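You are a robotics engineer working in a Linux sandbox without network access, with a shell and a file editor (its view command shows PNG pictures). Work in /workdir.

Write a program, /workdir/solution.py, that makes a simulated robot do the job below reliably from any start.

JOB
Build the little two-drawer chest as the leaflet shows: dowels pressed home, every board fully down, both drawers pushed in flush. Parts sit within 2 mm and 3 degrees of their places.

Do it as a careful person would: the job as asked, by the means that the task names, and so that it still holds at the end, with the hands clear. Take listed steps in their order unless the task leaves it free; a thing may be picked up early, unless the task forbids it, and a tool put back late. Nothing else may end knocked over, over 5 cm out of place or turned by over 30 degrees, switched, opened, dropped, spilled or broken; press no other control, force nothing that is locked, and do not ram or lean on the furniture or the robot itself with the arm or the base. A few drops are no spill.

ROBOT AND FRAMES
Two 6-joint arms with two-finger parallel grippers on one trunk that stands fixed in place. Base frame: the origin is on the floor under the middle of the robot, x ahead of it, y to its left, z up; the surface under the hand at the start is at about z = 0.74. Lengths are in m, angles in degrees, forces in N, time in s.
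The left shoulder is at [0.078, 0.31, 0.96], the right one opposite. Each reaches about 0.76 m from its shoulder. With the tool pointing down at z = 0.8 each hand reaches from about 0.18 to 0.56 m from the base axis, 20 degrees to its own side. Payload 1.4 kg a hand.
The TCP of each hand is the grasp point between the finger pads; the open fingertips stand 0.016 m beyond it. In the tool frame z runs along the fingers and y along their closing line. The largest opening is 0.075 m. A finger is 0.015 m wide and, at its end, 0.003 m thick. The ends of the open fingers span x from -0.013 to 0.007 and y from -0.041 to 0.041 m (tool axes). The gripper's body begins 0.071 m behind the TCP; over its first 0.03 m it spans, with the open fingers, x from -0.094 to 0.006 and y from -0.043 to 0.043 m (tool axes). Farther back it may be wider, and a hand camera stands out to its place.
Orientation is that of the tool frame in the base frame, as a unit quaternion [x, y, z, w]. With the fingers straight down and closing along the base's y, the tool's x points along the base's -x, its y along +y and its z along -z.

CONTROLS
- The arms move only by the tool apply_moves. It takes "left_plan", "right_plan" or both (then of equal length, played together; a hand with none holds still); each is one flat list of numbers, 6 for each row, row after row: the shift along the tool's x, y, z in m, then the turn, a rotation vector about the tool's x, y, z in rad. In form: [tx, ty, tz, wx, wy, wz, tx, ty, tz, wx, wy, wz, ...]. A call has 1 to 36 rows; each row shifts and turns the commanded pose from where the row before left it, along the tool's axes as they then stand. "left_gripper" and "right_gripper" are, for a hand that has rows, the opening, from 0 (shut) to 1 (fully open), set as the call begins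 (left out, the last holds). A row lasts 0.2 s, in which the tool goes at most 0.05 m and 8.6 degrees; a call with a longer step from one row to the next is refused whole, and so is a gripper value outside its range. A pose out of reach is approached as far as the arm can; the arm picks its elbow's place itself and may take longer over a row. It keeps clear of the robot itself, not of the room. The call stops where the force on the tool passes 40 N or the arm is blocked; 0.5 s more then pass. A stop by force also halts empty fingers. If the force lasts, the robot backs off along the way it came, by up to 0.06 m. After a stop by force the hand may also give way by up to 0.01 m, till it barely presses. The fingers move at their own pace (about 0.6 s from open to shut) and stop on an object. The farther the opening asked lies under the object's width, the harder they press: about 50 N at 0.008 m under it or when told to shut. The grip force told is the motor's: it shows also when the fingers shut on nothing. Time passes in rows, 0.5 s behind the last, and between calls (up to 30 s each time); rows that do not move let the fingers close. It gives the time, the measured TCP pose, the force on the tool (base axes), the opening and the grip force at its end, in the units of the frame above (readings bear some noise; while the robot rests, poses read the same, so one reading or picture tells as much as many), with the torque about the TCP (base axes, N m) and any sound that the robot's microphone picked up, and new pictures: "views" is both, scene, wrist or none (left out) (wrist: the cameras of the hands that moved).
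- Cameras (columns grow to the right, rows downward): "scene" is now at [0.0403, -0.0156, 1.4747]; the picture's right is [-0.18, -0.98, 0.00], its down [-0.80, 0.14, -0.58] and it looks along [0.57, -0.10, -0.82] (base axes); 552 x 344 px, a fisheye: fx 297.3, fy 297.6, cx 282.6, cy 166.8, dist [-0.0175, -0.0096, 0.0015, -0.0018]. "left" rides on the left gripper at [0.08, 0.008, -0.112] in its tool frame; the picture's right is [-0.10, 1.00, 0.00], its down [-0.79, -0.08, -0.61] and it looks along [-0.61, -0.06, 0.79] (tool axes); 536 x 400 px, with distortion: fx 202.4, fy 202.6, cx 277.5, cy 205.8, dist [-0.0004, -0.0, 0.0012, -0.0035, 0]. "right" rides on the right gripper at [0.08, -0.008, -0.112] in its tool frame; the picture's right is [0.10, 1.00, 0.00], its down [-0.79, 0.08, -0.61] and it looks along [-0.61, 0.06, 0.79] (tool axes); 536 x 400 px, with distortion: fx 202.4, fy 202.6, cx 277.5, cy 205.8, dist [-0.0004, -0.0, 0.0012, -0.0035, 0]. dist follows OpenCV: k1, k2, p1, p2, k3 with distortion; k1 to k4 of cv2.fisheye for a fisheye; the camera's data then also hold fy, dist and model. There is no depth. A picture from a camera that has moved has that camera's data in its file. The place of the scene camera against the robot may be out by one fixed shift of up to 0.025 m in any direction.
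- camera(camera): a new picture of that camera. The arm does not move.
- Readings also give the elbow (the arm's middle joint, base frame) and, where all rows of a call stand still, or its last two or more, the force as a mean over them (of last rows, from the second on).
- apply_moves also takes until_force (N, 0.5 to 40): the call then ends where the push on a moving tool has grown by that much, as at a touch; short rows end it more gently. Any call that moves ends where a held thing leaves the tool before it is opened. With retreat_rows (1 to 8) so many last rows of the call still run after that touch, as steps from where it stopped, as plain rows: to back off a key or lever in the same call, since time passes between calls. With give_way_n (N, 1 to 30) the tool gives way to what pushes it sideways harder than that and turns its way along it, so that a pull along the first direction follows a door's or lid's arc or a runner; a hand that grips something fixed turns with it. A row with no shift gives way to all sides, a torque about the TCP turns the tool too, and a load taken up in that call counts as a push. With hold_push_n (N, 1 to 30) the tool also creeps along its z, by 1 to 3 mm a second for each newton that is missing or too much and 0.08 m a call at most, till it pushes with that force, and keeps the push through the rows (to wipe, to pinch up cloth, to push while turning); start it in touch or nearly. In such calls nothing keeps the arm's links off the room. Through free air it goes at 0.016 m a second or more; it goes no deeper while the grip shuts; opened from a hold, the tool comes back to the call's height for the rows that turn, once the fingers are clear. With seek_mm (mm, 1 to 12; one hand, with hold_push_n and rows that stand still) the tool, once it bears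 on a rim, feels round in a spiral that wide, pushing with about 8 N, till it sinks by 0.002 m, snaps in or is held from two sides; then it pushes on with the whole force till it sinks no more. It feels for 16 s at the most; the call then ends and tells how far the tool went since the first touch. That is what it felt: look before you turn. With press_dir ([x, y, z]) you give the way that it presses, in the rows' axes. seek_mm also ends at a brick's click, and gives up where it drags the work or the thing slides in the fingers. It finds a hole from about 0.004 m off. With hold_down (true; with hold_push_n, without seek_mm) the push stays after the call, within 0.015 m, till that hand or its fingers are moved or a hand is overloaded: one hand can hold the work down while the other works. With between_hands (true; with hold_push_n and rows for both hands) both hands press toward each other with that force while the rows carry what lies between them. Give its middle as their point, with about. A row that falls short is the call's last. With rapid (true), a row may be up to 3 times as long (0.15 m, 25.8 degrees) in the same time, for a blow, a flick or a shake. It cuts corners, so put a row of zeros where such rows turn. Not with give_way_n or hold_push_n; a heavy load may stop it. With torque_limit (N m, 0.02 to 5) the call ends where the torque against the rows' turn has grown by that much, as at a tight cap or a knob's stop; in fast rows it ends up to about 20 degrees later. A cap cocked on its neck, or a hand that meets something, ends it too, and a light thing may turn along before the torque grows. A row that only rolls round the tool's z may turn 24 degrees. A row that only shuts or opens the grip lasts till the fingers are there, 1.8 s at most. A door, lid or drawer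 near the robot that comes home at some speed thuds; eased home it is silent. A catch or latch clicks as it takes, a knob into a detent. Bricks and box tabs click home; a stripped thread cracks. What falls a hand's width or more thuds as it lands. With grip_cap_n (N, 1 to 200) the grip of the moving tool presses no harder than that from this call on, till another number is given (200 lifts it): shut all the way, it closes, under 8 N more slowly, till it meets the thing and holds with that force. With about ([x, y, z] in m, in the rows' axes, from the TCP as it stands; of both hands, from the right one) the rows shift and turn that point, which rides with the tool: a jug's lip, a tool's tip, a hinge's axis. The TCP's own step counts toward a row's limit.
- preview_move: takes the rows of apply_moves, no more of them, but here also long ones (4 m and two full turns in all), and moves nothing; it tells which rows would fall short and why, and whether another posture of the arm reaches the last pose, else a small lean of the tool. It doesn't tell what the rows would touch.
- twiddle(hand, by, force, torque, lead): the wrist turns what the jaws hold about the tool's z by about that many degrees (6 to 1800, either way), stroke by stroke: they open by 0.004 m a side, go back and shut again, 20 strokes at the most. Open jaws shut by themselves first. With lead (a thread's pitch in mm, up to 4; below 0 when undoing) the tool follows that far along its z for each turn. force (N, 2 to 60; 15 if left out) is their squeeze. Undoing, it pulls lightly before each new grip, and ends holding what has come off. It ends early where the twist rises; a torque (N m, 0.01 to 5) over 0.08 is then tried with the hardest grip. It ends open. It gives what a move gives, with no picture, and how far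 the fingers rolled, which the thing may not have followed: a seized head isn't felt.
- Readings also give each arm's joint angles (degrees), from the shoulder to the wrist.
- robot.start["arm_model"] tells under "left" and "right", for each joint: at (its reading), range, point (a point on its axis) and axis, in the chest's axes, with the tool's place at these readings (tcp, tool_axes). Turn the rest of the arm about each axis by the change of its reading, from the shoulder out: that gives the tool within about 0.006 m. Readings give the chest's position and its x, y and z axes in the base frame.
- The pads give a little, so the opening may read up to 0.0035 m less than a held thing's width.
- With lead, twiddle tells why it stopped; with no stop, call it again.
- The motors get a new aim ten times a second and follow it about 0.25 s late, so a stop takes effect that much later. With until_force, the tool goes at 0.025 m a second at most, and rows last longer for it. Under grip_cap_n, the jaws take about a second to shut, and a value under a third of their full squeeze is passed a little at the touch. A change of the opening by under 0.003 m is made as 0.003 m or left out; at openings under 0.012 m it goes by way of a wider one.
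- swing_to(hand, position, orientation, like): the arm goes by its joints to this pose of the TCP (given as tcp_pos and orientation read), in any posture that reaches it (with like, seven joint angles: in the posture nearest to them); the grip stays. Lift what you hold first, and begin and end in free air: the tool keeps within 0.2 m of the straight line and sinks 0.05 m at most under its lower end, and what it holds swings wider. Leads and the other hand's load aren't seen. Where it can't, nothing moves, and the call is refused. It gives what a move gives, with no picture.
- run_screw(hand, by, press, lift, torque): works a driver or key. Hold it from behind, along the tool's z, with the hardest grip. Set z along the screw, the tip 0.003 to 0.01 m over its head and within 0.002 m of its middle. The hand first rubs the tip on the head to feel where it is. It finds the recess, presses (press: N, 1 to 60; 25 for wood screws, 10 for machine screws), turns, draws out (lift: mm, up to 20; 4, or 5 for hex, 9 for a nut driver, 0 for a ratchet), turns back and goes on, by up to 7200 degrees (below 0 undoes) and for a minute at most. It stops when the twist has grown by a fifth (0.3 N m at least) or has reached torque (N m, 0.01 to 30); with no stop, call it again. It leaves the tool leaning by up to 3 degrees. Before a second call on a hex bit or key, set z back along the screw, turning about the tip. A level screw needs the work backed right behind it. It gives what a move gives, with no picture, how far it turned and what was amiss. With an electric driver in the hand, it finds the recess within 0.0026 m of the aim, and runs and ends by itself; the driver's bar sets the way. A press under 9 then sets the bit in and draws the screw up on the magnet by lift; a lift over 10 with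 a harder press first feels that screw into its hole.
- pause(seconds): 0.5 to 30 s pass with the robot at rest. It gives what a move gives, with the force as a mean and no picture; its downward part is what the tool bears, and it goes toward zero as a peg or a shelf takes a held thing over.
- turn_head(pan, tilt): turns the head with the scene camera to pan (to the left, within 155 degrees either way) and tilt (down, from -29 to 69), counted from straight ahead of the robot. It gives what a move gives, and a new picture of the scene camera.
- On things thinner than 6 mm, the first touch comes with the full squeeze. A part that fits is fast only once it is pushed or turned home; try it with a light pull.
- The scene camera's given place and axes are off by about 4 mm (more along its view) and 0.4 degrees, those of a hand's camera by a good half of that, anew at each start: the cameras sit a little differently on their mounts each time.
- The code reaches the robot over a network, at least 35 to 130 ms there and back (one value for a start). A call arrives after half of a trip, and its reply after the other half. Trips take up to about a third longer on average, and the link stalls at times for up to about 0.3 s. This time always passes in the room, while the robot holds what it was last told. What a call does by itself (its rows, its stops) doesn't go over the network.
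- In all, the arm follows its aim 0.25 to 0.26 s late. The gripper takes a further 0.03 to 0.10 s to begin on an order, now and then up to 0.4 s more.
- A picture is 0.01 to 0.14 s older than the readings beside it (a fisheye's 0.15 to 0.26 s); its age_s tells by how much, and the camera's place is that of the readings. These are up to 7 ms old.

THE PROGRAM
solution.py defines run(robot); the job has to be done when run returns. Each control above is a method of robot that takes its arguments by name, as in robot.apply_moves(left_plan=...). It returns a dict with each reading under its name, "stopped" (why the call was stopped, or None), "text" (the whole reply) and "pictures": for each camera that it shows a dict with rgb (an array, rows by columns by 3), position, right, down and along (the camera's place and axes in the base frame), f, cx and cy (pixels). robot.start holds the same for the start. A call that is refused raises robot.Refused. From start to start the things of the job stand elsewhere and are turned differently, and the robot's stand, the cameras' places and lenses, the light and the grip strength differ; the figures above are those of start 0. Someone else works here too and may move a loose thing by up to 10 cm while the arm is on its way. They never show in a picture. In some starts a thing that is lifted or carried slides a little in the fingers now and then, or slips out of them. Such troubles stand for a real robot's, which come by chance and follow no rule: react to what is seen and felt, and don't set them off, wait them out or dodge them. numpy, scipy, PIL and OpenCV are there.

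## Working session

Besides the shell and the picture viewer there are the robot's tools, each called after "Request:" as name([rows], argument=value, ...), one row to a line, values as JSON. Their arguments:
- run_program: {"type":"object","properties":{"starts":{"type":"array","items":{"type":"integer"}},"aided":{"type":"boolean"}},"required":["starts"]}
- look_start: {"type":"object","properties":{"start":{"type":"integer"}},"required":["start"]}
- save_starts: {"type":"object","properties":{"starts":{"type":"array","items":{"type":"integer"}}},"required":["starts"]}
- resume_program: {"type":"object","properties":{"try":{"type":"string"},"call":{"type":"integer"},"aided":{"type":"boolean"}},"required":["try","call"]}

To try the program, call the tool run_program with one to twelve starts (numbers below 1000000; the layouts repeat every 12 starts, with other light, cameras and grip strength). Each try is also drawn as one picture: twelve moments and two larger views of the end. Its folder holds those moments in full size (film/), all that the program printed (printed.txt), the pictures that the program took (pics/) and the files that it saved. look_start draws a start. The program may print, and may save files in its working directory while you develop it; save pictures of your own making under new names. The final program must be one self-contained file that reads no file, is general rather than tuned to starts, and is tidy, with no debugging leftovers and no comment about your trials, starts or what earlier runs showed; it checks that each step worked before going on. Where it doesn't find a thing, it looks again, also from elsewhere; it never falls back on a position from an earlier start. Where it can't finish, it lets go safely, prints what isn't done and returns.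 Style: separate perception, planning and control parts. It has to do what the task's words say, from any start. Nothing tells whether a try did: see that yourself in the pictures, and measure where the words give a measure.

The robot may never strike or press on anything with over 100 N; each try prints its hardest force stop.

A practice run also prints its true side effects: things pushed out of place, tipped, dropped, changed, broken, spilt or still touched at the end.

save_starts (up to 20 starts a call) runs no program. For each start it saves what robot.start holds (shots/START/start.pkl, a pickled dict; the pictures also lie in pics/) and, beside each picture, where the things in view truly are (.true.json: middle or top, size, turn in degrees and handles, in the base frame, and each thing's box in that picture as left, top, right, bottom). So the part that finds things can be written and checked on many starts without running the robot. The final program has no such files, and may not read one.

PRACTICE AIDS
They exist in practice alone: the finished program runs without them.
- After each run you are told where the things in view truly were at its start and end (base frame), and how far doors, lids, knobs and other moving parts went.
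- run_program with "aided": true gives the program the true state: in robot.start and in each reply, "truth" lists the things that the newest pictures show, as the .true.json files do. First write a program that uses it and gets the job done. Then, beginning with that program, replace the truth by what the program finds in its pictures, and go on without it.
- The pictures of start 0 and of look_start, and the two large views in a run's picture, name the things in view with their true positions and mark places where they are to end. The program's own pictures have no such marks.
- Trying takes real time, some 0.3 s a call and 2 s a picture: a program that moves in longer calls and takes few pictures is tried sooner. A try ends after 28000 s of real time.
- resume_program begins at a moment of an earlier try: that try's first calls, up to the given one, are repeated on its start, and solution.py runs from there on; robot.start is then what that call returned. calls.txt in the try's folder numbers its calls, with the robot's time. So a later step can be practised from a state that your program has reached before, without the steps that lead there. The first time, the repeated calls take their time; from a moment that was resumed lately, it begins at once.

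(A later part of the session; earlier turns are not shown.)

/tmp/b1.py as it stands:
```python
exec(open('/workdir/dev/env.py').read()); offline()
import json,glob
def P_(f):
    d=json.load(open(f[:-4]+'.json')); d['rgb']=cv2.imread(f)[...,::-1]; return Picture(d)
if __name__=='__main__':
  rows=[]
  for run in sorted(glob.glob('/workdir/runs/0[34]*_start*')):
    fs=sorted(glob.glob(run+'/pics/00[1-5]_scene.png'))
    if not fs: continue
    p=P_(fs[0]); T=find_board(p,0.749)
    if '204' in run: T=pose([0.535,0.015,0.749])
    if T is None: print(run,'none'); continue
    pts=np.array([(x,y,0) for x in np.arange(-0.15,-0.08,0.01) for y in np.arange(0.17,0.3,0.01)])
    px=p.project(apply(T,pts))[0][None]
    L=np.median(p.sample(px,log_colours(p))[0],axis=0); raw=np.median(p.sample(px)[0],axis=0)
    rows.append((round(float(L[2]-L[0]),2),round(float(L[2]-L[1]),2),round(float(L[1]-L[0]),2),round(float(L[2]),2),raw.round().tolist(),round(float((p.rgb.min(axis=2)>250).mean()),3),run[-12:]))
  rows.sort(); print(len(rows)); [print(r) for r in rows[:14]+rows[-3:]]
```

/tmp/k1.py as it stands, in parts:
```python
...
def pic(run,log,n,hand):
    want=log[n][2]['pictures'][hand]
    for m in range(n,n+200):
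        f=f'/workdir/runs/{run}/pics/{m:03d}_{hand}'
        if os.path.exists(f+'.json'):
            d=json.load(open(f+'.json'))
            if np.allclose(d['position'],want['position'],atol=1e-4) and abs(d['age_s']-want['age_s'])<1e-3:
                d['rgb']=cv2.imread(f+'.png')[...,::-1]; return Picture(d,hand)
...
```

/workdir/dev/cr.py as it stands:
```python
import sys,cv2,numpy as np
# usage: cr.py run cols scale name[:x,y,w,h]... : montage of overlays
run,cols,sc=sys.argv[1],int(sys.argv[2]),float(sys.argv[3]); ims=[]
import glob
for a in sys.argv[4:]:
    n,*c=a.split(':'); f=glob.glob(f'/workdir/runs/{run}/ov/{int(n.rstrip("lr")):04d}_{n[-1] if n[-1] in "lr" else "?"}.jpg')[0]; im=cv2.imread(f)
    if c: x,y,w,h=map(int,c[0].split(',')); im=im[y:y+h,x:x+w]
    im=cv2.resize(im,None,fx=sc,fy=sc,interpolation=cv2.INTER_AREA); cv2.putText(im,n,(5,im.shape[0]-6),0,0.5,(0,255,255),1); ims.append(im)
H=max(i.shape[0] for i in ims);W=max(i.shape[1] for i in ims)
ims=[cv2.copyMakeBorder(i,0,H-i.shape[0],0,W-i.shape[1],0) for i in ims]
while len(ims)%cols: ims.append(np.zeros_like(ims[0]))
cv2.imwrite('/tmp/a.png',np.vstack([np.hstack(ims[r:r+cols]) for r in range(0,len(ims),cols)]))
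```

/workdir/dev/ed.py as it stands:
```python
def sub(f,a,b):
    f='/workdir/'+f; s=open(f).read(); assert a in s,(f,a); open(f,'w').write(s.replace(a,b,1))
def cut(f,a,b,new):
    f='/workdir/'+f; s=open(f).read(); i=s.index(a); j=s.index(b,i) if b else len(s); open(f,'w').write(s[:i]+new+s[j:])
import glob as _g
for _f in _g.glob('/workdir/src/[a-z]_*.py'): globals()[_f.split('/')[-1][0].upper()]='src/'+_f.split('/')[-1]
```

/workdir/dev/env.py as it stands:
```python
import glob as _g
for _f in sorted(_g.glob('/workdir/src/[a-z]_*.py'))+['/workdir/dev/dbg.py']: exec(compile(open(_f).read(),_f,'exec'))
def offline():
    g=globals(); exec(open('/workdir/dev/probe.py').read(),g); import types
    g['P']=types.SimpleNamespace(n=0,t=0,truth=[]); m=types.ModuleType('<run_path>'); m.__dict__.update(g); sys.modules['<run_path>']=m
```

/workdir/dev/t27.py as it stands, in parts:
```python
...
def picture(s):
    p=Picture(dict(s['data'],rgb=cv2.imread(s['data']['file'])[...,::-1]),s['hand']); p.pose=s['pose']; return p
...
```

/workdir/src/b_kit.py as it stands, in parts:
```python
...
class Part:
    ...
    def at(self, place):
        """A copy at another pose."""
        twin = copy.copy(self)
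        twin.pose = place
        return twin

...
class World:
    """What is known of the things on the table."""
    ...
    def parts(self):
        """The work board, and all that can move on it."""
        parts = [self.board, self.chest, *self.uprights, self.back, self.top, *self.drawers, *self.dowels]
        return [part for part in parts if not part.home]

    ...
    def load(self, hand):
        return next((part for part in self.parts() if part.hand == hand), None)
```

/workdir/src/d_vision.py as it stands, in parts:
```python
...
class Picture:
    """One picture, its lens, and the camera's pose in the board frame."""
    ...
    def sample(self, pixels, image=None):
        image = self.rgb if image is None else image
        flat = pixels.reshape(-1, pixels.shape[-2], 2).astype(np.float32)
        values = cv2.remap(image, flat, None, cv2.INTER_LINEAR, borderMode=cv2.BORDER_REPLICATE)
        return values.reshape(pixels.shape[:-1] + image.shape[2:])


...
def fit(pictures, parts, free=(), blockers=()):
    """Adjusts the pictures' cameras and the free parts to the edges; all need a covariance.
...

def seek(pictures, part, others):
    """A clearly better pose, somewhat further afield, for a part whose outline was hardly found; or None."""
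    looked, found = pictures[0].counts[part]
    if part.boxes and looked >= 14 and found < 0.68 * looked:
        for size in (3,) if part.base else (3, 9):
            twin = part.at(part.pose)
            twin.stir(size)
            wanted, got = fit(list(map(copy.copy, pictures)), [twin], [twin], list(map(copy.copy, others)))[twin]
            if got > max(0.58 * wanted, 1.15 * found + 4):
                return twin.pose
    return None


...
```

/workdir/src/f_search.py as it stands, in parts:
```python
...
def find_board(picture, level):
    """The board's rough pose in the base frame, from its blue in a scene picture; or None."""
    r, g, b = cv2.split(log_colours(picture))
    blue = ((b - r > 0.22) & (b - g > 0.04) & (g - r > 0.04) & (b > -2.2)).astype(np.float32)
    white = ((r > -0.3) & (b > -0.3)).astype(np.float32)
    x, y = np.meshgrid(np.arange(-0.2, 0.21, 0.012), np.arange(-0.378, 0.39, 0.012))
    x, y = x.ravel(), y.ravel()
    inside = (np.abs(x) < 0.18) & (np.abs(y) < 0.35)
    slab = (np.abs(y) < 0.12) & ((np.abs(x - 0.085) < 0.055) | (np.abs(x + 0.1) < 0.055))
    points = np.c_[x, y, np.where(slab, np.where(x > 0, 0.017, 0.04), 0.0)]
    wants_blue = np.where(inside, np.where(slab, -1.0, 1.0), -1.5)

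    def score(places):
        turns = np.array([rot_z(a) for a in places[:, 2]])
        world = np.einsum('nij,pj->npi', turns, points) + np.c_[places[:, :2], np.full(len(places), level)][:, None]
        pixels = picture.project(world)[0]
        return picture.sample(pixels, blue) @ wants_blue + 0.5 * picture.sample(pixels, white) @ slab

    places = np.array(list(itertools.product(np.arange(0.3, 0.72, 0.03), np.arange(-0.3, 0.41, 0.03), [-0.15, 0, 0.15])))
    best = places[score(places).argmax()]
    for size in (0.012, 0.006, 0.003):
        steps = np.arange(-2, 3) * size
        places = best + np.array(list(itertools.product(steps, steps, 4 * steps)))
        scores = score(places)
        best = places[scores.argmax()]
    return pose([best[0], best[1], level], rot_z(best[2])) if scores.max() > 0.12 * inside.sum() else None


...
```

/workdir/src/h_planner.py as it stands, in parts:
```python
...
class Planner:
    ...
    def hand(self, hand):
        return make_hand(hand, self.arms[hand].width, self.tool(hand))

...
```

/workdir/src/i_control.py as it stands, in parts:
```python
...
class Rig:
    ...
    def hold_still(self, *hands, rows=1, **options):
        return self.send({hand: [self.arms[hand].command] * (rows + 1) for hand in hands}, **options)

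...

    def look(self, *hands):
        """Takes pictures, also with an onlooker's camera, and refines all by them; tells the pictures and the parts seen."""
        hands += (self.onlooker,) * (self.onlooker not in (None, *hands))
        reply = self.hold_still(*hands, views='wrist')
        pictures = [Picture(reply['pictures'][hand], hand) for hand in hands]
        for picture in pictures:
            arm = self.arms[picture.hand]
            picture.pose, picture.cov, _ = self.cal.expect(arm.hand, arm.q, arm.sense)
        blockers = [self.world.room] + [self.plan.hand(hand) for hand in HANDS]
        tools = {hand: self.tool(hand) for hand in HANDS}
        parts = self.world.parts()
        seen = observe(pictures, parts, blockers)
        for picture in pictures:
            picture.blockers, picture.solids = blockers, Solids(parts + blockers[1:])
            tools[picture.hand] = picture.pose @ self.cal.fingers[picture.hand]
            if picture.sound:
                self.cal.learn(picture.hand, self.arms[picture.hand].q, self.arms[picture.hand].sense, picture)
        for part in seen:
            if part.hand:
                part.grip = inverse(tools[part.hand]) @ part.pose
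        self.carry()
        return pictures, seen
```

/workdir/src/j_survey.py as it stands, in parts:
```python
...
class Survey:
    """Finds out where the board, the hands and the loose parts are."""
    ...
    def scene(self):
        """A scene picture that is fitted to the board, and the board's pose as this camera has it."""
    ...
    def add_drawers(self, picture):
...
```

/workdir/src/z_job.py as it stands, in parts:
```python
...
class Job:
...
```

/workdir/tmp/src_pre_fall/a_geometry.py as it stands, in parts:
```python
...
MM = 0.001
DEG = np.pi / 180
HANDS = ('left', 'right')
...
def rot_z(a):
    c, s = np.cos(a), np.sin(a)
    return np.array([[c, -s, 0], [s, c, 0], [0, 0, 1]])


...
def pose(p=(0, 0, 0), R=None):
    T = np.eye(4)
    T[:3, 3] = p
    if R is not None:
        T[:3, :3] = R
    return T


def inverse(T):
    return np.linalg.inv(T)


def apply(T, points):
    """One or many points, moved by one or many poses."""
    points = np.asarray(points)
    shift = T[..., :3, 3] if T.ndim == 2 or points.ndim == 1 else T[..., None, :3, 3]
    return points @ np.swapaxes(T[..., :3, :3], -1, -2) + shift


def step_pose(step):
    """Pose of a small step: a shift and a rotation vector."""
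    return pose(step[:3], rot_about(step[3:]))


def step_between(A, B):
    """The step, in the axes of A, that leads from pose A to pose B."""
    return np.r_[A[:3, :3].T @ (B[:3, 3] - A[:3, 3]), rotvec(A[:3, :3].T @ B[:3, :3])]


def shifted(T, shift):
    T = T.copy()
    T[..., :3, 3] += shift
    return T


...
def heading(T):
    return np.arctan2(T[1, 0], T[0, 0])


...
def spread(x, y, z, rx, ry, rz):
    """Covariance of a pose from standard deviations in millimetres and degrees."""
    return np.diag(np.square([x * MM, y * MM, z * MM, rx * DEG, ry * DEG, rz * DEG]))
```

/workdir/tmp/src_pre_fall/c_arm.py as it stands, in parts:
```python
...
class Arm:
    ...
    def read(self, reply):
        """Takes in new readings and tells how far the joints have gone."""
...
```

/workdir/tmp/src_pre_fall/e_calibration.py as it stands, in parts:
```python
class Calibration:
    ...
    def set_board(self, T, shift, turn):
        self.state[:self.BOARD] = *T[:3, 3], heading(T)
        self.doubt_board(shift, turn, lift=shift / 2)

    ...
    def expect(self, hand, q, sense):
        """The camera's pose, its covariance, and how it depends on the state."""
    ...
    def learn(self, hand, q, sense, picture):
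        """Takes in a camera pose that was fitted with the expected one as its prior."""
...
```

```bash
cd /workdir; sed -n 22,215p src/f_search.py | sed -n '/^def ramp/,$p'
```

```text
def ramp(values, low, high):
    return np.clip((values - low) / (high - low), 0, 1)


@functools.lru_cache(4)
def likeness(picture):
    """How much each pixel looks like wood (first layer) and like a drawer's pink front (second)."""
    r, g, b = cv2.split(log_colours(picture))
    lit = ramp(r, -2.7, -2.2)
    wood = ramp(r - b, 0.15, 0.36) * ramp(g - b, 0.07, 0.2) * lit
    pink = ramp(r - g, 0.09, 0.18) * ramp((r - g) - 1.6 * (g - b), -0.03, 0.06) * ramp(g - b, -0.36, -0.24) * lit
    return np.dstack([wood, pink])


def sight(picture, points):
    """How well a picture shows each point: 0 if hidden or outside, 1 if near and in the open."""
    if picture.free is None:
        grid = np.stack(np.meshgrid(*(np.arange(0, n, 3) for n in picture.size)), axis=-1)
        depth = picture.solids.cast(picture.pose[:3, 3], picture.rays(grid))[0]
        picture.free = cv2.erode(np.minimum(depth, 9).astype(np.float32), np.ones((2, 2)))
    pixels, depth = picture.project(points)
    cells = np.clip(np.nan_to_num(pixels / 3 + 1), 0, np.array(picture.free.shape[::-1]) - 1).astype(int)
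    seen = picture.inside(pixels, 6) & (depth > 0.04) & (picture.free[cells[..., 1], cells[..., 0]] > depth - 0.002)
    return pixels, seen * np.minimum(1, picture.focal[0] * 0.0009 / np.maximum(depth, 0.01)) ** 2


def plan_view(picture, points):
    """The likeness to wood at a grid of points, and how well the picture shows them."""
    pixels, seen = sight(picture, points)
    return picture.sample(pixels, likeness(picture))[..., 0], seen


def stencil(boxes, angle, cell, radius):
    """A mask of rectangles (x0, x1, y0, y1 in millimetres), turned about the middle of the mask."""
    steps = np.arange(-radius, radius + 1) * cell / MM
    x, y = np.meshgrid(steps, steps, indexing='ij')
    u, v = x * np.cos(angle) + y * np.sin(angle), y * np.cos(angle) - x * np.sin(angle)
    soft = cell / MM / 2
    return np.max([ramp(np.minimum(np.minimum(u - x0, x1 - u), np.minimum(v - y0, y1 - v)), -soft, soft)
                   for x0, x1, y0, y1 in boxes], axis=0).astype(np.float32)


def cover(values, known, mask, usual):
    """Mean of the known values under a mask, at each place; the usual value stands for the rest."""
    share = cv2.filter2D((known * (values - usual)).astype(np.float32), -1, mask / mask.sum())
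    return usual + share


def peaks(scores, least, apart, count):
    """Places (turn, row, column) of the best scores, each some cells apart from the better ones."""
    best, found = scores.max(axis=0), []
    while len(found) < count and best.max() > least:
        i, j = np.unravel_index(best.argmax(), best.shape)
        found.append((scores[:, i, j].argmax(), i, j))
        best[max(i - apart, 0):i + apart + 1, max(j - apart, 0):j + apart + 1] = -np.inf
    return found


def field(cell, area):
    """A grid of points over an area (x0, x1, y0, y1) of the board's plane."""
    x, y = np.meshgrid(np.arange(*area[:2], cell), np.arange(*area[2:], cell), indexing='ij')
    return np.stack([x, y, 0 * x], axis=-1)


def resting_places(parts, area, cell):
    """A grid of points where the middle of a lying dowel could be, and which of them are open to one."""
    points = field(cell, area)
    height, closed = np.full(points.shape[:-1], -1.0), np.zeros(points.shape[:-1], bool)
    for part in parts:
        local = apply(inverse(part.pose), points + [0, 0, part.pose[2, 3]])[..., :2]
        for lo, hi, _ in part.boxes + [box for box in part.bulk if box[2] == OTHER]:
            over = np.all((local >= lo[:2]) & (local <= hi[:2]), axis=-1)
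            height = np.where(over, np.maximum(height, part.pose[2, 3] + hi[2]), height)
            closed |= over & (part.name == 'drawer')
    points[..., 2] = np.maximum(height, TABLE * MM) + 0.0045
    return points, (height > -0.5) & (height < 0.045) & ~closed


def drawer_evidence(picture, area):
    """Rays of a picture that reach the board's level in the area, and what their pixels look like."""
    pixels = np.stack(np.meshgrid(*(np.arange(0, n, 2) for n in picture.size)), axis=-1).reshape(-1, 2)
    points = picture.on_level(pixels, 0.002)
    near = np.all((points[:, :2] > np.array(area[0::2]) - [0, 0.1]) & (points[:, :2] < np.array(area[1::2]) + 0.1), axis=1)
    pixels = pixels[near & (sight(picture, points)[1] > 0)]
    return picture.pose[:3, 3], picture.rays(pixels), likeness(picture)[pixels[:, 1], pixels[:, 0]]


def drawer_match(evidence, places):
    """How well a drawer at each place (x, y, turn) explains the wood and pink pixels."""
    eye, rays, like = evidence
    c, s = np.cos(places[:, 2:]), np.sin(places[:, 2:])
    dx, dy = eye[0] - places[:, :1], eye[1] - places[:, 1:2]
    start = [c * dx + s * dy + 0.06, c * dy - s * dx, eye[2]]
    slope = [1 / (v + 1e-9) for v in (c * rays[:, 0] + s * rays[:, 1], c * rays[:, 1] - s * rays[:, 0], rays[:, 2])]

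    def meet(*box):
        ends = [[(box[2 * i + j] * MM - start[i]) * slope[i] for j in (0, 1)] for i in range(3)]
        enter = [np.minimum(*pair) for pair in ends]
        first = np.maximum(np.maximum(enter[0], enter[1]), enter[2])
        last = np.minimum(np.minimum(np.maximum(*ends[0]), np.maximum(*ends[1])), np.maximum(*ends[2]))
        return np.where(first < last, first, np.inf), first > enter[2]

    front, (body, through_wall) = meet(0, 8, -55, 55, 0, 73)[0], meet(8, 119, -50, 50, 0, 63)
    pink = np.isfinite(front) & ~(through_wall & (body < front))
    wood = np.isfinite(body) & ~pink
    return pink @ (2 * like[:, 1] + 0.2 * like[:, 0] - 0.6) + wood @ (like[:, 0] + 0.2 * like[:, 1] - 0.45)


def spot_drawer(picture, area):
    """The pose at which a drawer best explains what the known things do not; or None."""
    eye, rays, like = drawer_evidence(picture, area)
    spots = (eye + rays * (0.04 - eye[2]) / rays[:, 2:])[:, :2]
    middles = field(0.014, area).reshape(-1, 3)[:, :2]
    filled = np.array([like[np.abs(spots - middle).max(axis=1) < 0.04].sum() for middle in middles])
    middles = middles[np.argsort(-filled)[:80]]
    near = np.abs(spots[:, None] - middles).max(axis=2).min(axis=1) < 0.11
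    places = np.array([[x, y, a] for x, y in middles for a in np.arange(0, 360, 15) * DEG])
    for size in (0.006, 0.004, 0.002, 0):
        scores = np.concatenate([drawer_match((eye, rays[near], like[near]), batch)
                                 for batch in np.array_split(places, len(places) // 60 + 1)])
        best = places[np.argsort(-scores)[:8]]
        places = np.repeat(best, 25, axis=0) + np.random.default_rng(0).normal(size=(200, 3)) * [size, size, 14 * size]
        places = np.vstack([best, places])
    return pose([*best[0, :2], 0], rot_z(best[0, 2])) @ pose([-0.06, 0, 0]) if scores.max() > 60 else None


def spot_dowels(picture, parts, area):
    """Poses at which a dowel may stand in the holder or lie on one of the parts or on the table."""
    found = []
    for x, y in HOLDER_HOLES:
        wood, seen = plan_view(picture, np.array([[[x, y, z] for z in (19, 22, 25, 28, 30)]]) * MM)
        if seen.min() > 0.1 and wood.mean() > 0.5:
            found.append(pose((x * MM, y * MM, 0.018)))
    cell, angles = 0.0015, np.arange(0, 180, 12) * DEG
    points, open_ = resting_places(parts, area, cell)
    wood, seen = plan_view(picture, points)
    known = (seen > 0.05) & open_
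    ring = [(-13, 13, 8, 11), (-13, 13, -11, -8), (19, 23, -5, 5), (-23, -19, -5, 5)]
    scores = np.array([cover(wood, known, stencil([(-13, 13, -2.5, 2.5)], angle, cell, 16), 0.2)
                       - 0.7 * cover(wood, known, stencil(ring, angle, cell, 16), 0.1) for angle in angles])
    return found + [pose(points[i, j], rot_z(angles[k]) @ rot_y(np.pi / 2)) for k, i, j in peaks(scores, 0.36, 4, 16)]


def stands_out(picture, dowel):
    """Whether a picture shows wood within the outline of a dowel, and something else all round it."""
    pixels, depth = picture.project(apply(dowel.pose, dowel.rounds[0][0]))
    shape = np.zeros(picture.rgb.shape[:2], np.uint8)
    cv2.fillConvexPoly(shape, cv2.convexHull(np.round(16 * pixels).astype(np.int32)), 1, shift=4)
    away = cv2.distanceTransform(1 - shape, cv2.DIST_L2, 3) * depth.mean() / picture.focal[0]
    wood, shares = likeness(picture)[..., 0], []
    for area, inner in ((shape > 0, True), ((away > 0.002) & (away < 0.0045), False)):
        rows, columns = np.nonzero(area)
        if len(rows) < 12:
            return False
        hit, box, _ = picture.solids.cast(picture.pose[:3, 3], picture.rays(np.c_[columns, rows]))
        telling = hit > depth.mean() - 0.004 if inner else ~np.isin(picture.solids.colour[box], (WOOD, PINK))
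        if telling.mean() < 0.4:
            return False
        shares.append(wood[rows, columns][telling].mean())
    return shares[0] > 0.5 and shares[1] < 0.22


def confirm(picture, part, others):
    """Fits a newly spotted part to one picture, and tells if its outline is there."""
    place, cov = picture.pose, picture.cov
    picture.cov = spread(0.1, 0.1, 0.1, 0.03, 0.03, 0.03)
    seen = refine([picture], [part], [part], others + picture.blockers)
    picture.pose, picture.cov = place, cov
    return bool(seen) and picture.counts[part][1] >= 8


def track_down(picture, part, others, places, doubt, share=0.5):
    """The pose near one of some places at which a picture shows most of a part's outline, well over a share of it; or None."""
    best = 5, None
    for place in places:
        twin = part.at(place)
```

Request:
save_starts(starts=[2000,2001,2002,2003,2004,2005,2006,2007,2008,2009,2010,2011,2012,2013,2014,2015,2016,2017,2018,2019])

```text
shots/2000: start.pkl, pics/000_scene.true.json, pics/000_right.true.json, pics/000_left.true.json
shots/2001: start.pkl, pics/000_scene.true.json, pics/000_right.true.json, pics/000_left.true.json
shots/2002: start.pkl, pics/000_scene.true.json, pics/000_right.true.json, pics/000_left.true.json
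shots/2003: start.pkl, pics/000_scene.true.json, pics/000_right.true.json, pics/000_left.true.json
shots/2004: start.pkl, pics/000_scene.true.json, pics/000_right.true.json, pics/000_left.true.json
shots/2005: start.pkl, pics/000_scene.true.json, pics/000_right.true.json, pics/000_left.true.json
shots/2006: start.pkl, pics/000_scene.true.json, pics/000_right.true.json, pics/000_left.true.json
shots/2007: start.pkl, pics/000_scene.true.json, pics/000_right.true.json, pics/000_left.true.json
shots/2008: start.pkl, pics/000_scene.true.json, pics/000_right.true.json, pics/000_left.true.json
shots/2009: start.pkl, pics/000_scene.true.json, pics/000_right.true.json, pics/000_left.true.json
shots/2010: start.pkl, pics/000_scene.true.json, pics/000_right.true.json, pics/000_left.true.json
shots/2011: start.pkl, pics/000_scene.true.json, pics/000_right.true.json, pics/000_left.true.json
shots/2012: start.pkl, pics/000_scene.true.json, pics/000_right.true.json, pics/000_left.true.json
shots/2013: start.pkl, pics/000_scene.true.json, pics/000_right.true.json, pics/000_left.true.json
shots/2014: start.pkl, pics/000_scene.true.json, pics/000_right.true.json, pics/000_left.true.json
shots/2015: start.pkl, pics/000_scene.true.json, pics/000_right.true.json, pics/000_left.true.json
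shots/2016: start.pkl, pics/000_scene.true.json, pics/000_right.true.json, pics/000_left.true.json
shots/2017: start.pkl, pics/000_scene.true.json, pics/000_right.true.json, pics/000_left.true.json
shots/2018: start.pkl, pics/000_scene.true.json, pics/000_right.true.json, pics/000_left.true.json
shots/2019: start.pkl, pics/000_scene.true.json, pics/000_right.true.json, pics/000_left.true.json
```

```bash
cd /workdir; cat > /tmp/e5.py <<'EOF'
exec(open('/workdir/dev/ed.py').read())
sub(F,'''    blue = ((b - r > 0.22) & (b - g > 0.04) & (g - r > 0.04) & (b > -2.2)).astype(np.float32)
''','''    # How blue the board comes out depends on the light, so there is one layer for each of several bounds.
    blue = np.dstack([(b - r > least) & (np.minimum(b - g, g - r) > 0.18 * least) & (b > -2.2)
                      for least in (0.03, 0.12, 0.22, 0.32)]).astype(np.float32)
''')
sub(F,"return picture.sample(pixels, blue) @ wants_blue + 0.5","return (wants_blue @ picture.sample(pixels, blue)).max(axis=1) + 0.5")
EOF
python3 /tmp/e5.py; cat > /tmp/b2.py <<'EOF'
__name__='x'; exec(open('/tmp/b1.py').read())
import types
def truth_of(run):
    try:
        L=pickle.load(open(run+'/log.pkl','rb')); T=[t for c in L[:4] for t in c[2].get('truth',[])]
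        pl=[t for t in T if 'plinth' in t['name']][0]; B=pose([*pl['centre'][:2],0.749],rot_z((pl['yaw']+90)*DEG))@pose((-0.085,0,0))
        return B,{tuple(t['centre']):t for t in T if 'drawer' in t['name']}.values()
    except Exception: return None,None
def alter(p,gain,cast):
    lin=(p.rgb/255)**2.2*gain*np.array([1+cast,1,1-cast]); p.rgb=(255*np.clip(lin,0,1)**(1/2.2)).round().astype(np.float32)
def test(run,gain=1,cast=0):
    B,ds=truth_of(run); fs=sorted(glob.glob(run+'/pics/00[1-5]_scene.png'))
    if B is None or not fs: return
    f=fs[0]; d=json.load(open(f[:-4]+'.json')); d['rgb']=cv2.imread(f)[...,::-1]
    if gain!=1 or cast: p=Picture(d); alter(p,gain,cast); d['rgb']=p.rgb
    w=World(); sv=Survey(types.SimpleNamespace(world=w,cal=None,plan=None,call=lambda *a,**k:{'pictures':{'scene':d}}))
    try: p,board=sv.scene()
    except Trouble as e: return run[-12:],'FAIL'
    sv.add_drawers(p); err=[min([np.linalg.norm(apply(x.pose,(0.0495,0,0))[:2]-apply(inverse(B),t['centre'])[:2])/MM for x in w.drawers]+[999]) for t in ds]
    tr=p.outline.trust
    return run[-12:],np.round((board-B)[:2,3]/MM).tolist(),round(float(heading(board)-heading(B))/DEG,1),np.round(err).tolist()
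runs=sorted(glob.glob('/workdir/runs/04[0267]_start*'))
if len(sys.argv)>1:
    g,c=map(float,sys.argv[1:3]); runs=runs[int(sys.argv[3])::int(sys.argv[4])]
else: g,c=1,0
for run in runs:
    r=test(run,g,c)
    if r and (r[1]=='FAIL' or max(r[3])>12 or abs(r[2])>2.5 or np.abs(r[1]).max()>27 or '204' in run): print(g,c,r,flush=True)
print('done',g,c,len(runs))
EOF
(python3 /tmp/b2.py 1 0 0 2 > /tmp/o1.txt 2>&1 & python3 /tmp/b2.py 1 0 1 2 > /tmp/o2.txt 2>&1; wait); cat /tmp/o1.txt /tmp/o2.txt
```

```text
1.0 0.0 ('047_start204', [-1.0, 8.0], 0.3, [1.0, 2.0])
done 1.0 0.0 24
done 1.0 0.0 24
```

```bash
cd /workdir; grep -n "TROUBLE" runs/047_start202/log.txt | cut -c1-80 | tr '\n' ';' | sed 's/TROUBLE the left fingers have missed their hold//g'; echo; sed -n 22,62p runs/047_start202/log.txt | cut -c1-170
```

```text
31:[35 77s] ;47:[53 116s] ;57:[64 137s] ;67:[75 154s] ;171:[209 453s] ;184:[231 493s] ;210:[276 577s] ;223:[301 620s] ;247:[339 696s] ;264:[368 750s] ;290:[405 824s] ;303:[431 870s] ;333:[475 960s] ;347:[499 1003s] ;373:[544 1086s] ;386:[561 1119s] ;412:[607 1204s] ;425:[631 1247s] ;451:[678 1332s] ;464:[703 1377s] ;488:[748 1464s] ;501:[769 1502s] ;528:[810 1583s] ;542:[834 1628s] ;566:[874 1706s] ;582:[899 1752s] ;618:[951 1868s] ;634:[973 1910s] ;660:[1010 1985s] ;
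[24 59s] next_stop [405.0, -28.4] [411.0, -28.4] [np.float64(-0.8), np.float64(-0.0)]
[25 63s] wary l [-81.8, 321.9, 106.6]
[26 64s]   stray chest (26, 8) [-0.2, -32.4, 0.3] 0.6
[26 64s] look l [(109, 210)] unseen [('work board', (11, 0)), ('left side', (23, 3)), ('back', (21, 4)), ('top', (37, 17)), ('drawer', (24, 10))]
[28 66s] look l [(110, 208)] unseen [('work board', (10, 0)), ('left side', (19, 3)), ('back', (24, 2)), ('top', (33, 12))]
[28 66s] settle l [-0.5, -0.9, 3.5]
[32 74s] settle l [0.9, -0.9, 0.6]
[33 74s] look l [(88, 149)] unseen [('work board', (11, 0)), ('back', (27, 8)), ('top', (21, 8))]
[35 77s] fingers l 0.0 0.0 tip [-74.8, 321.4, 8.2]
[35 77s] TROUBLE the left fingers have missed their hold
[35 77s] == recover 
[39 84s] next_stop [405.0, -28.4] [411.0, -28.4] [np.float64(-0.8), np.float64(-0.2)]
[39 84s] == relocate ['back']
[43 95s]   stray left side (36, 3) [18.1, -29.7, 0.8] 0.6
[43 95s]   stray back (33, 0) [1.7, -42.1, 1.8] 1.4
[43 95s]   stray top (23, 13) [-0.1, -37.8, -1.1] 0.6
[43 95s] look l [(146, 204)] unseen [('work board', (48, 15))]
[45 101s] == scene [1.3, -1.2]
[45 101s] == relocated [('drawer', ([-122.1, -258.5, 0.3], [0.0, -0.1, -67.2])), ('drawer', ([140.5, -283.9, 0.4], [-0.6, 5.7, -13.9])), ('top', ([-99.5, -39.4, 24.1], [0
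[45 101s] next_stop [405.0, -28.4] [405.0, -28.4] [np.float64(-0.1), np.float64(-0.2)]
[47 106s] look l [(151, 239)] unseen [('left side', (68, 27))]
[48 108s] settle l [0.5, 0.2, -0.5]
[50 112s] settle l [0.4, -0.3, -1.8]
[51 113s] look l [(103, 160)] unseen [('work board', (12, 0))]
[53 116s] fingers l 0.0 0.0 tip [77.0, 321.9, 7.6]
[53 116s] TROUBLE the left fingers have missed their hold
[53 116s] == recover 
[56 120s] next_stop [405.0, -28.4] [405.0, -28.4] [np.float64(-0.0), np.float64(-0.2)]
[58 125s] == scene [-0.6, -3.2]
[58 125s] next_stop [405.0, -28.4] [405.0, -28.4] [np.float64(-0.0), np.float64(-0.2)]
[60 130s] look l [(152, 211)] unseen [('work board', (19, 9)), ('left side', (17, 7)), ('drawer', (10, 4))]
[60 130s] settle l [-0.2, 0.1, -0.2]
[61 133s] settle l [-0.4, 0.8, -0.7]
[62 134s] look l [(109, 158)] unseen [('work board', (13, 2))]
[64 137s] fingers l 0.0 0.0 tip [-76.0, 320.7, 7.8]
[64 137s] TROUBLE the left fingers have missed their hold
[64 137s] == recover 
[67 141s] next_stop [405.0, -28.4] [405.0, -28.4] [np.float64(-0.0), np.float64(-0.2)]
[67 141s] next_stop [405.0, -28.4] [405.0, -28.4] [np.float64(-0.0), np.float64(-0.2)]
[69 144s]   stray left side (19, 6) [-18.5, -15.9, -0.3] 0.6
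[69 144s] look l [(170, 219)] unseen [('work board', (22, 10))]
```

```bash
cd /workdir; sed -n 1,21p runs/047_start202/log.txt | cut -c1-200; ls runs/047_start202/ov | head -12; python3 dev/cr.py 047_start202 3 0.5 $(ls runs/047_start202/ov | head -6 | sed 's/_//;s/.jpg//' | tr '\n' ' ')
```

```text
[1 3s] both [[312.0, 528.3, 971.3], [312.0, -530.4, 968.8]] {'left': [-2, -3, -2], 'right': [1, 0, 1]}
[2 4s] == scene [484.0, -37.7]
[4 11s]   stray top (63, 25) [2.5, 12.4, -2.7] 0.3
[4 11s] look l [(172, 318)] unseen [('work board', (47, 19)), ('chest', (58, 17)), ('left side', (27, 5)), ('drawer', (37, 16))]
[6 15s] look l [(92, 164)] unseen [('chest', (76, 23))]
[8 21s] look l [(160, 322)] unseen [('work board', (27, 7)), ('chest', (79, 28)), ('left side', (42, 13)), ('back', (10, 2)), ('drawer', (34, 11))]
[10 26s]   stray partition (27, 13) [-0.2, 3.8, -0.1] 0.1
[10 26s]   stray drawer (26, 7) [-32.9, -6.1, 0.0] 3.5
[10 26s] look l [(129, 200)] unseen [('chest', (64, 26))]
[12 30s]   stray drawer (47, 22) [18.4, -23.2, -2.2] 3.3
[12 30s] look l [(167, 331)] unseen [('work board', (22, 5)), ('chest', (67, 18)), ('left side', (50, 10)), ('back', (11, 0))]
[15 39s]   stray top (60, 34) [-2.2, -12.4, 2.7] 0.3
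[15 39s]   stray drawer (39, 11) [0.0, 36.0, 1.4] 2.2
[15 39s] look r [(260, 283)] unseen []
[17 43s] look r [(218, 240)] unseen []
[19 48s]   stray drawer (17, 10) [2.0, 4.3, 0.1] 0.4
[19 48s] look r [(171, 195)] unseen []
[21 51s] look r [(164, 171)] unseen []
[23 55s]   stray drawer (32, 15) [-7.0, 17.0, -0.1] 1.7
[23 55s] look r [(206, 232)] unseen []
[24 59s] next_stop [405.0, -28.4] [411.0, -28.4] [np.float64(-0.8), np.float64(-0.0)]
0004_l.jpg
0006_l.jpg
0008_l.jpg
0010_l.jpg
0012_l.jpg
0015_r.jpg
0017_r.jpg
0019_r.jpg
0021_r.jpg
0023_r.jpg
0026_l.jpg
0028_l.jpg
```

View /tmp/a.png

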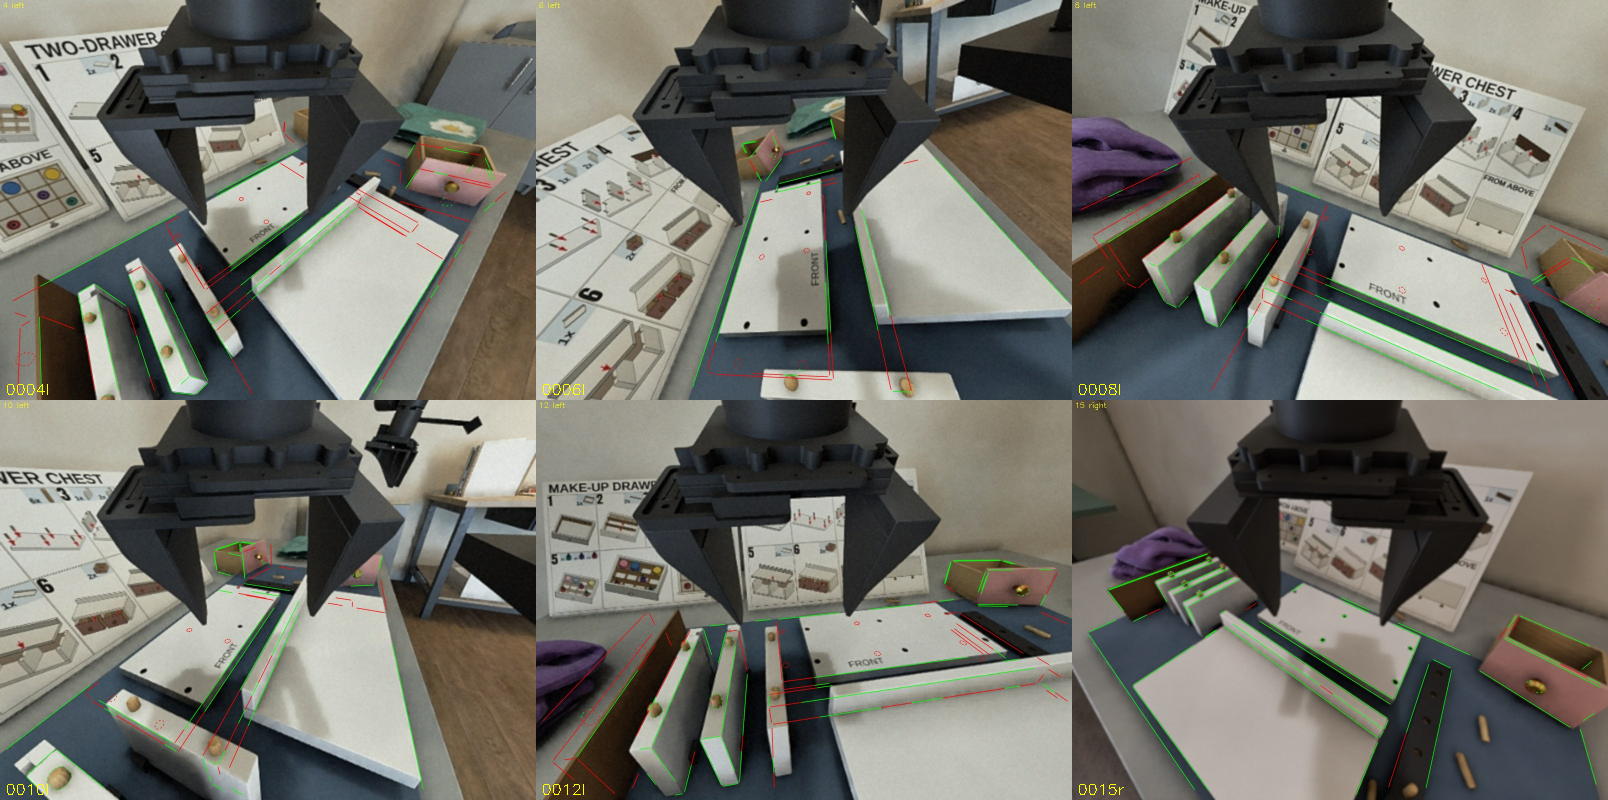

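```bash
cd /workdir; cat > /tmp/e6.py <<'EOF'
exec(open('/workdir/dev/ed.py').read())
sub(D,'''def seek(pictures''','''def bearings(picture, parts, hand):
    """Fits a hand's camera whose pose is in great doubt from starts all round; gives the copy of its picture that fits best."""
    def trial(shift):
        twin = copy.copy(picture)
        twin.pose = shifted(picture.pose, shift)
        fit([twin], parts, (), [hand.at(shifted(hand.pose, shift))])
        return twin

    shifts = itertools.product((-0.03, 0, 0.03), (-0.05, -0.025, 0, 0.025, 0.05), (0,))
    return max(map(trial, shifts), key=lambda twin: np.sum(twin.outline.trust - 0.3))


def seek(pictures''')
sub(I,'''    def look(self, *hands):
        """Takes pictures, also with an onlooker's camera, and refines all by them; tells the pictures and the parts seen."""
        hands += (self.onlooker,) * (self.onlooker not in (None, *hands))
        reply = self.hold_still(*hands, views='wrist')
        pictures = [Picture(reply['pictures'][hand], hand) for hand in hands]
        for picture in pictures:
            arm = self.arms[picture.hand]
            picture.pose, picture.cov, _ = self.cal.expect(arm.hand, arm.q, arm.sense)
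''','''    def pictures(self, *hands):
        """New pictures of some hands' cameras, at the poses that the readings lead to expect."""
        reply = self.hold_still(*hands, views='wrist')
        pictures = [Picture(reply['pictures'][hand], hand) for hand in hands]
        for picture, arm in zip(pictures, map(self.arms.get, hands)):
            picture.pose, picture.cov, _ = self.cal.expect(arm.hand, arm.q, arm.sense)
        return pictures

    def take_bearings(self, hand):
        """Finds out roughly where a hand is, and tells if the picture has left no doubt about it."""
        picture = bearings(self.pictures(hand)[0], self.world.parts(), self.plan.hand(hand))
        picture.cov = picture.cov + spread(2, 2, 2, 0.4, 0.4, 0.4)
        sure = np.sum(picture.outline.trust > 0.4) > max(0.64 * len(picture.outline.trust), 60)
        if sure:
            self.cal.learn(hand, self.arms[hand].q, self.arms[hand].sense, picture)
        return sure

    def look(self, *hands):
        """Takes pictures, also with an onlooker's camera, and refines all by them; tells the pictures and the parts seen."""
        pictures = self.pictures(*hands, *[self.onlooker] * (self.onlooker not in (None, *hands)))
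''')
EOF
python3 /tmp/e6.py; cat > /tmp/c1.py <<'EOF'
__name__='x'; exec(open('/tmp/k1.py').read())
import types
def spic(run):
    f=sorted(glob.glob(f'/workdir/runs/{run}/pics/00[1-5]_scene.png'))[0]; d=json.load(open(f[:-4]+'.json')); d['rgb']=cv2.imread(f)[...,::-1]; return d
rng=np.random.default_rng(1)
runs=sorted(r.split('/')[-2] for r in glob.glob('/workdir/runs/04[0267]_*/log.pkl'))[int(sys.argv[1])::2]
for run in runs:
    log=pickle.load(open(f'/workdir/runs/{run}/log.pkl','rb'))
    if len(log)<30: continue
    st=dict(log[0][2]); st['pictures']={h:dict(st['pictures'][h],rgb=np.zeros((400,536,3))) for h in HANDS}
    job=Job(types.SimpleNamespace(start=st)); rig=job.rig; sv=job.survey; w=job.world
    rig.call=lambda *a,**k:{'pictures':{'scene':spic(run)}}
    p,board=sv.scene(); rig.cal.set_board(board,15*MM,1.2*DEG); sv.add_drawers(p)
    out=[]; seen=set(); t0=time.time()
    for n,(name,k,r) in enumerate(log[1:30],1):
        for h,a in rig.arms.items():
            if h+'_tcp_pos' in r: a.read(r)
        hs=[h for h in r.get('pictures',{}) if h in HANDS and h not in seen]
        for h in hs:
            seen.add(h); p=pic(run,log,n,h); a=rig.arms[h]; p.pose,p.cov,_=rig.cal.expect(h,a.q,a.sense); hand=rig.plan.hand(h)
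            one=copy.copy(p); fit([one],w.parts(),(),[copy.copy(hand)])
            b=bearings(p,w.parts(),hand); sh=lambda q:round(float(np.mean(q.outline.trust>0.4)),2)
            off=(b.pose-p.pose)[:3,3]; ang=np.linalg.norm(step_between(b.pose,p.pose)[3:])/DEG
            # stress: put the prior 2.5 sd away
            bad=0
            for _ in range(2):
                d=rng.normal(size=6); d=np.linalg.cholesky(p.cov)@(d/np.linalg.norm(d)*3.5)
                q=copy.copy(p); q.pose=b.pose@step_pose(d); c=bearings(q,w.parts(),hand.at(q.pose@inverse(p.pose)@hand.pose))
                if np.linalg.norm((c.pose-b.pose)[:3,3])>0.004: out.append(f'BAD{sh(c)}')
            out.append(f'{h[0]} one {sh(one)} best {sh(b)} n {len(b.outline.trust)} off {np.round(off/MM).astype(int).tolist()} {ang:.1f} |')
    print(run[-3:],*out,round(time.time()-t0),flush=True)
EOF
(timeout 560 python3 /tmp/c1.py 0 > /tmp/o1.txt 2>&1 & timeout 560 python3 /tmp/c1.py 1 > /tmp/o2.txt 2>&1; wait); cat /tmp/o1.txt /tmp/o2.txt | cut -c1-170
```

```text
138 BAD0.31 l one 0.93 best 0.93 n 334 off [-6, 16, -2] 2.3 | r one 0.88 best 0.88 n 338 off [-3, 3, 1] 7.7 | 16
140 l one 0.94 best 0.94 n 325 off [5, 8, 1] 2.8 | BAD0.47 BAD0.28 r one 0.89 best 0.89 n 336 off [4, 16, -6] 2.3 | 18
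142 BAD0.22 l one 0.93 best 0.93 n 268 off [22, -2, 2] 7.2 | BAD0.42 r one 0.86 best 0.86 n 320 off [16, -14, 1] 3.2 | 13
144 l one 0.94 best 0.94 n 353 off [3, 30, 0] 4.2 | BAD0.54 r one 0.89 best 0.9 n 351 off [3, 7, 3] 5.3 | 16
146 l one 0.93 best 0.93 n 355 off [19, -2, -1] 4.2 | BAD0.44 r one 0.86 best 0.85 n 237 off [5, 2, -1] 2.1 | 14
148 l one 0.91 best 0.91 n 336 off [3, 3, 1] 1.5 | BAD0.63 BAD0.46 r one 0.93 best 0.93 n 241 off [4, 7, -2] 1.4 | 14
162 l one 0.93 best 0.94 n 310 off [-5, -9, -2] 2.4 | r one 0.88 best 0.89 n 333 off [2, -23, -3] 7.4 | 13
164 l one 0.9 best 0.9 n 326 off [5, 10, 0] 2.6 | r one 0.84 best 0.84 n 324 off [1, 28, -2] 2.4 | 12
166 BAD0.44 l one 0.93 best 0.93 n 299 off [23, 10, 1] 6.7 | r one 0.84 best 0.84 n 332 off [18, -3, -3] 3.9 | 11
168 l one 0.93 best 0.93 n 364 off [0, 19, 1] 4.1 | BAD0.55 r one 0.91 best 0.91 n 334 off [-6, 1, 5] 5.6 | 12
170 l one 0.93 best 0.93 n 362 off [-3, -9, -2] 4.4 | r one 0.88 best 0.88 n 238 off [-12, 0, -5] 2.2 | 15
172 l one 0.89 best 0.89 n 338 off [1, 7, 2] 1.8 | r one 0.85 best 0.87 n 234 off [0, 8, 1] 1.2 | 14
186 l one 0.93 best 0.93 n 346 off [25, 0, 0] 2.6 | r one 0.91 best 0.91 n 342 off [29, -13, 0] 7.1 | 12
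188 BAD0.37 l one 0.95 best 0.95 n 327 off [-13, 4, 1] 2.8 | r one 0.92 best 0.92 n 341 off [-14, 17, -4] 2.6 | 9
190 l one 0.93 best 0.93 n 305 off [21, 2, 5] 7.1 | BAD0.25 r one 0.82 best 0.82 n 316 off [17, -19, 0] 3.5 | 15
192 l one 0.97 best 0.97 n 347 off [-4, 6, -1] 4.0 | BAD0.42 r one 0.5 best 0.91 n 353 off [-5, -14, 0] 4.9 | 14
194 l one 0.92 best 0.92 n 365 off [14, -6, 1] 4.2 | r one 0.86 best 0.86 n 229 off [11, 5, -7] 2.2 | 15
196 BAD0.47 BAD0.32 l one 0.95 best 0.95 n 326 off [-5, -4, 6] 1.9 | r one 0.78 best 0.79 n 223 off [-1, -8, 2] 1.4 | 14
198 l one 0.91 best 0.91 n 339 off [7, 11, -3] 2.8 | r one 0.86 best 0.86 n 343 off [10, -4, 3] 7.4 | 12
200 l one 0.93 best 0.93 n 338 off [-16, 4, -1] 2.8 | r one 0.85 best 0.84 n 337 off [-22, 17, 0] 2.8 | 15
202 BAD0.52 l one 0.54 best 0.97 n 319 off [-1, 25, 2] 7.3 | r one 0.86 best 0.86 n 290 off [-11, 8, 1] 3.6 | 16
206 l one 0.95 best 0.96 n 359 off [7, -15, 2] 4.3 | BAD0.47 r one 0.87 best 0.86 n 233 off [3, -6, -3] 2.1 | 11
208 BAD0.37 l one 0.91 best 0.92 n 328 off [-2, 13, 3] 1.7 | BAD0.41 r one 0.88 best 0.87 n 240 off [-1, 13, -2] 1.4 | 14
139 BAD0.36 l one 0.95 best 0.95 n 359 off [14, 13, -1] 3.1 | r one 0.8 best 0.82 n 245 off [12, 8, -1] 3.0 | 18
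141 l one 0.96 best 0.96 n 350 off [-10, 6, 3] 1.2 | BAD0.58 r one 0.92 best 0.92 n 268 off [-6, 4, 3] 3.4 | 17
143 BAD0.35 l one 0.95 best 0.95 n 328 off [8, 13, 4] 4.5 | BAD0.41 BAD0.5 r one 0.92 best 0.92 n 335 off [3, 6, 2] 0.8 | 14
145 l one 0.91 best 0.92 n 336 off [11, 6, -6] 4.5 | r one 0.88 best 0.88 n 295 off [18, 5, 1] 3.1 | 14
147 l one 0.97 best 0.97 n 359 off [0, -3, 8] 3.4 | BAD0.52 r one 0.9 best 0.91 n 351 off [-4, 10, 1] 5.8 | 15
149 l one 0.94 best 0.94 n 384 off [5, -6, 1] 1.9 | BAD0.28 r one 0.83 best 0.83 n 243 off [7, -15, -2] 2.6 | 16
163 l one 0.96 best 0.96 n 363 off [15, 10, -1] 3.7 | r one 0.88 best 0.88 n 237 off [7, 7, 1] 4.0 | 15
165 l one 0.97 best 0.96 n 355 off [3, 4, 3] 1.2 | r one 0.88 best 0.87 n 270 off [9, 5, 0] 3.4 | 18
167 BAD0.51 l one 0.9 best 0.9 n 313 off [-4, 12, 6] 4.4 | r one 0.9 best 0.9 n 332 off [-5, 5, -3] 1.2 | 16
169 l one 0.95 best 0.95 n 335 off [5, 6, -2] 4.3 | BAD0.44 r one 0.87 best 0.87 n 293 off [13, 8, 1] 3.2 | 11
171 BAD0.42 l one 0.94 best 0.94 n 376 off [-8, -2, 3] 3.3 | BAD0.47 r one 0.9 best 0.9 n 345 off [-18, 9, 0] 5.9 | 14
173 BAD0.34 l one 0.94 best 0.94 n 385 off [0, 0, -1] 2.0 | r one 0.85 best 0.85 n 239 off [6, -8, -2] 2.4 | 11
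187 l one 0.97 best 0.97 n 364 off [12, -3, 5] 3.5 | BAD0.3 r one 0.86 best 0.87 n 243 off [6, -9, 1] 3.2 | 17
189 BAD0.54 l one 0.96 best 0.95 n 361 off [4, 8, -3] 1.2 | r one 0.87 best 0.88 n 270 off [6, 11, -4] 3.0 | 11
191 l one 0.92 best 0.93 n 315 off [-3, 10, 3] 4.5 | BAD0.3 r one 0.88 best 0.89 n 336 off [-11, 2, 3] 1.2 | 15
193 l one 0.96 best 0.96 n 328 off [-12, -15, -2] 4.0 | BAD0.32 r one 0.88 best 0.88 n 304 off [-6, -15, 2] 3.1 | 14
195 l one 0.97 best 0.96 n 353 off [16, 12, 3] 3.1 | BAD0.44 r one 0.89 best 0.89 n 351 off [4, 23, 2] 6.1 | 13
197 BAD0.42 BAD0.3 l one 0.96 best 0.96 n 371 off [7, 14, 0] 2.0 | BAD0.4 r one 0.86 best 0.87 n 239 off [15, 5, 0] 2.7 | 13
199 l one 0.95 best 0.96 n 363 off [10, 6, 1] 3.1 | r one 0.89 best 0.89 n 238 off [7, -2, 2] 3.3 | 15
201 l one 0.95 best 0.96 n 346 off [0, -11, 0] 1.2 | r one 0.85 best 0.87 n 280 off [9, -7, 1] 3.1 | 10
203 BAD0.28 l one 0.93 best 0.93 n 329 off [13, 9, 4] 4.6 | r one 0.91 best 0.9 n 336 off [14, 5, 1] 1.1 | 13
205 l one 0.96 best 0.95 n 345 off [-8, 5, -5] 4.3 | BAD0.55 r one 0.9 best 0.9 n 282 off [-2, 6, 1] 2.9 | 11
207 BAD0.36 l one 0.91 best 0.91 n 351 off [14, -6, 1] 3.5 | BAD0.38 r one 0.88 best 0.87 n 346 off [0, 4, 2] 6.5 | 9
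209 BAD0.32 l one 0.93 best 0.94 n 369 off [17, 11, 2] 2.1 | r one 0.86 best 0.86 n 238 off [23, 4, -1] 2.8 | 7
```

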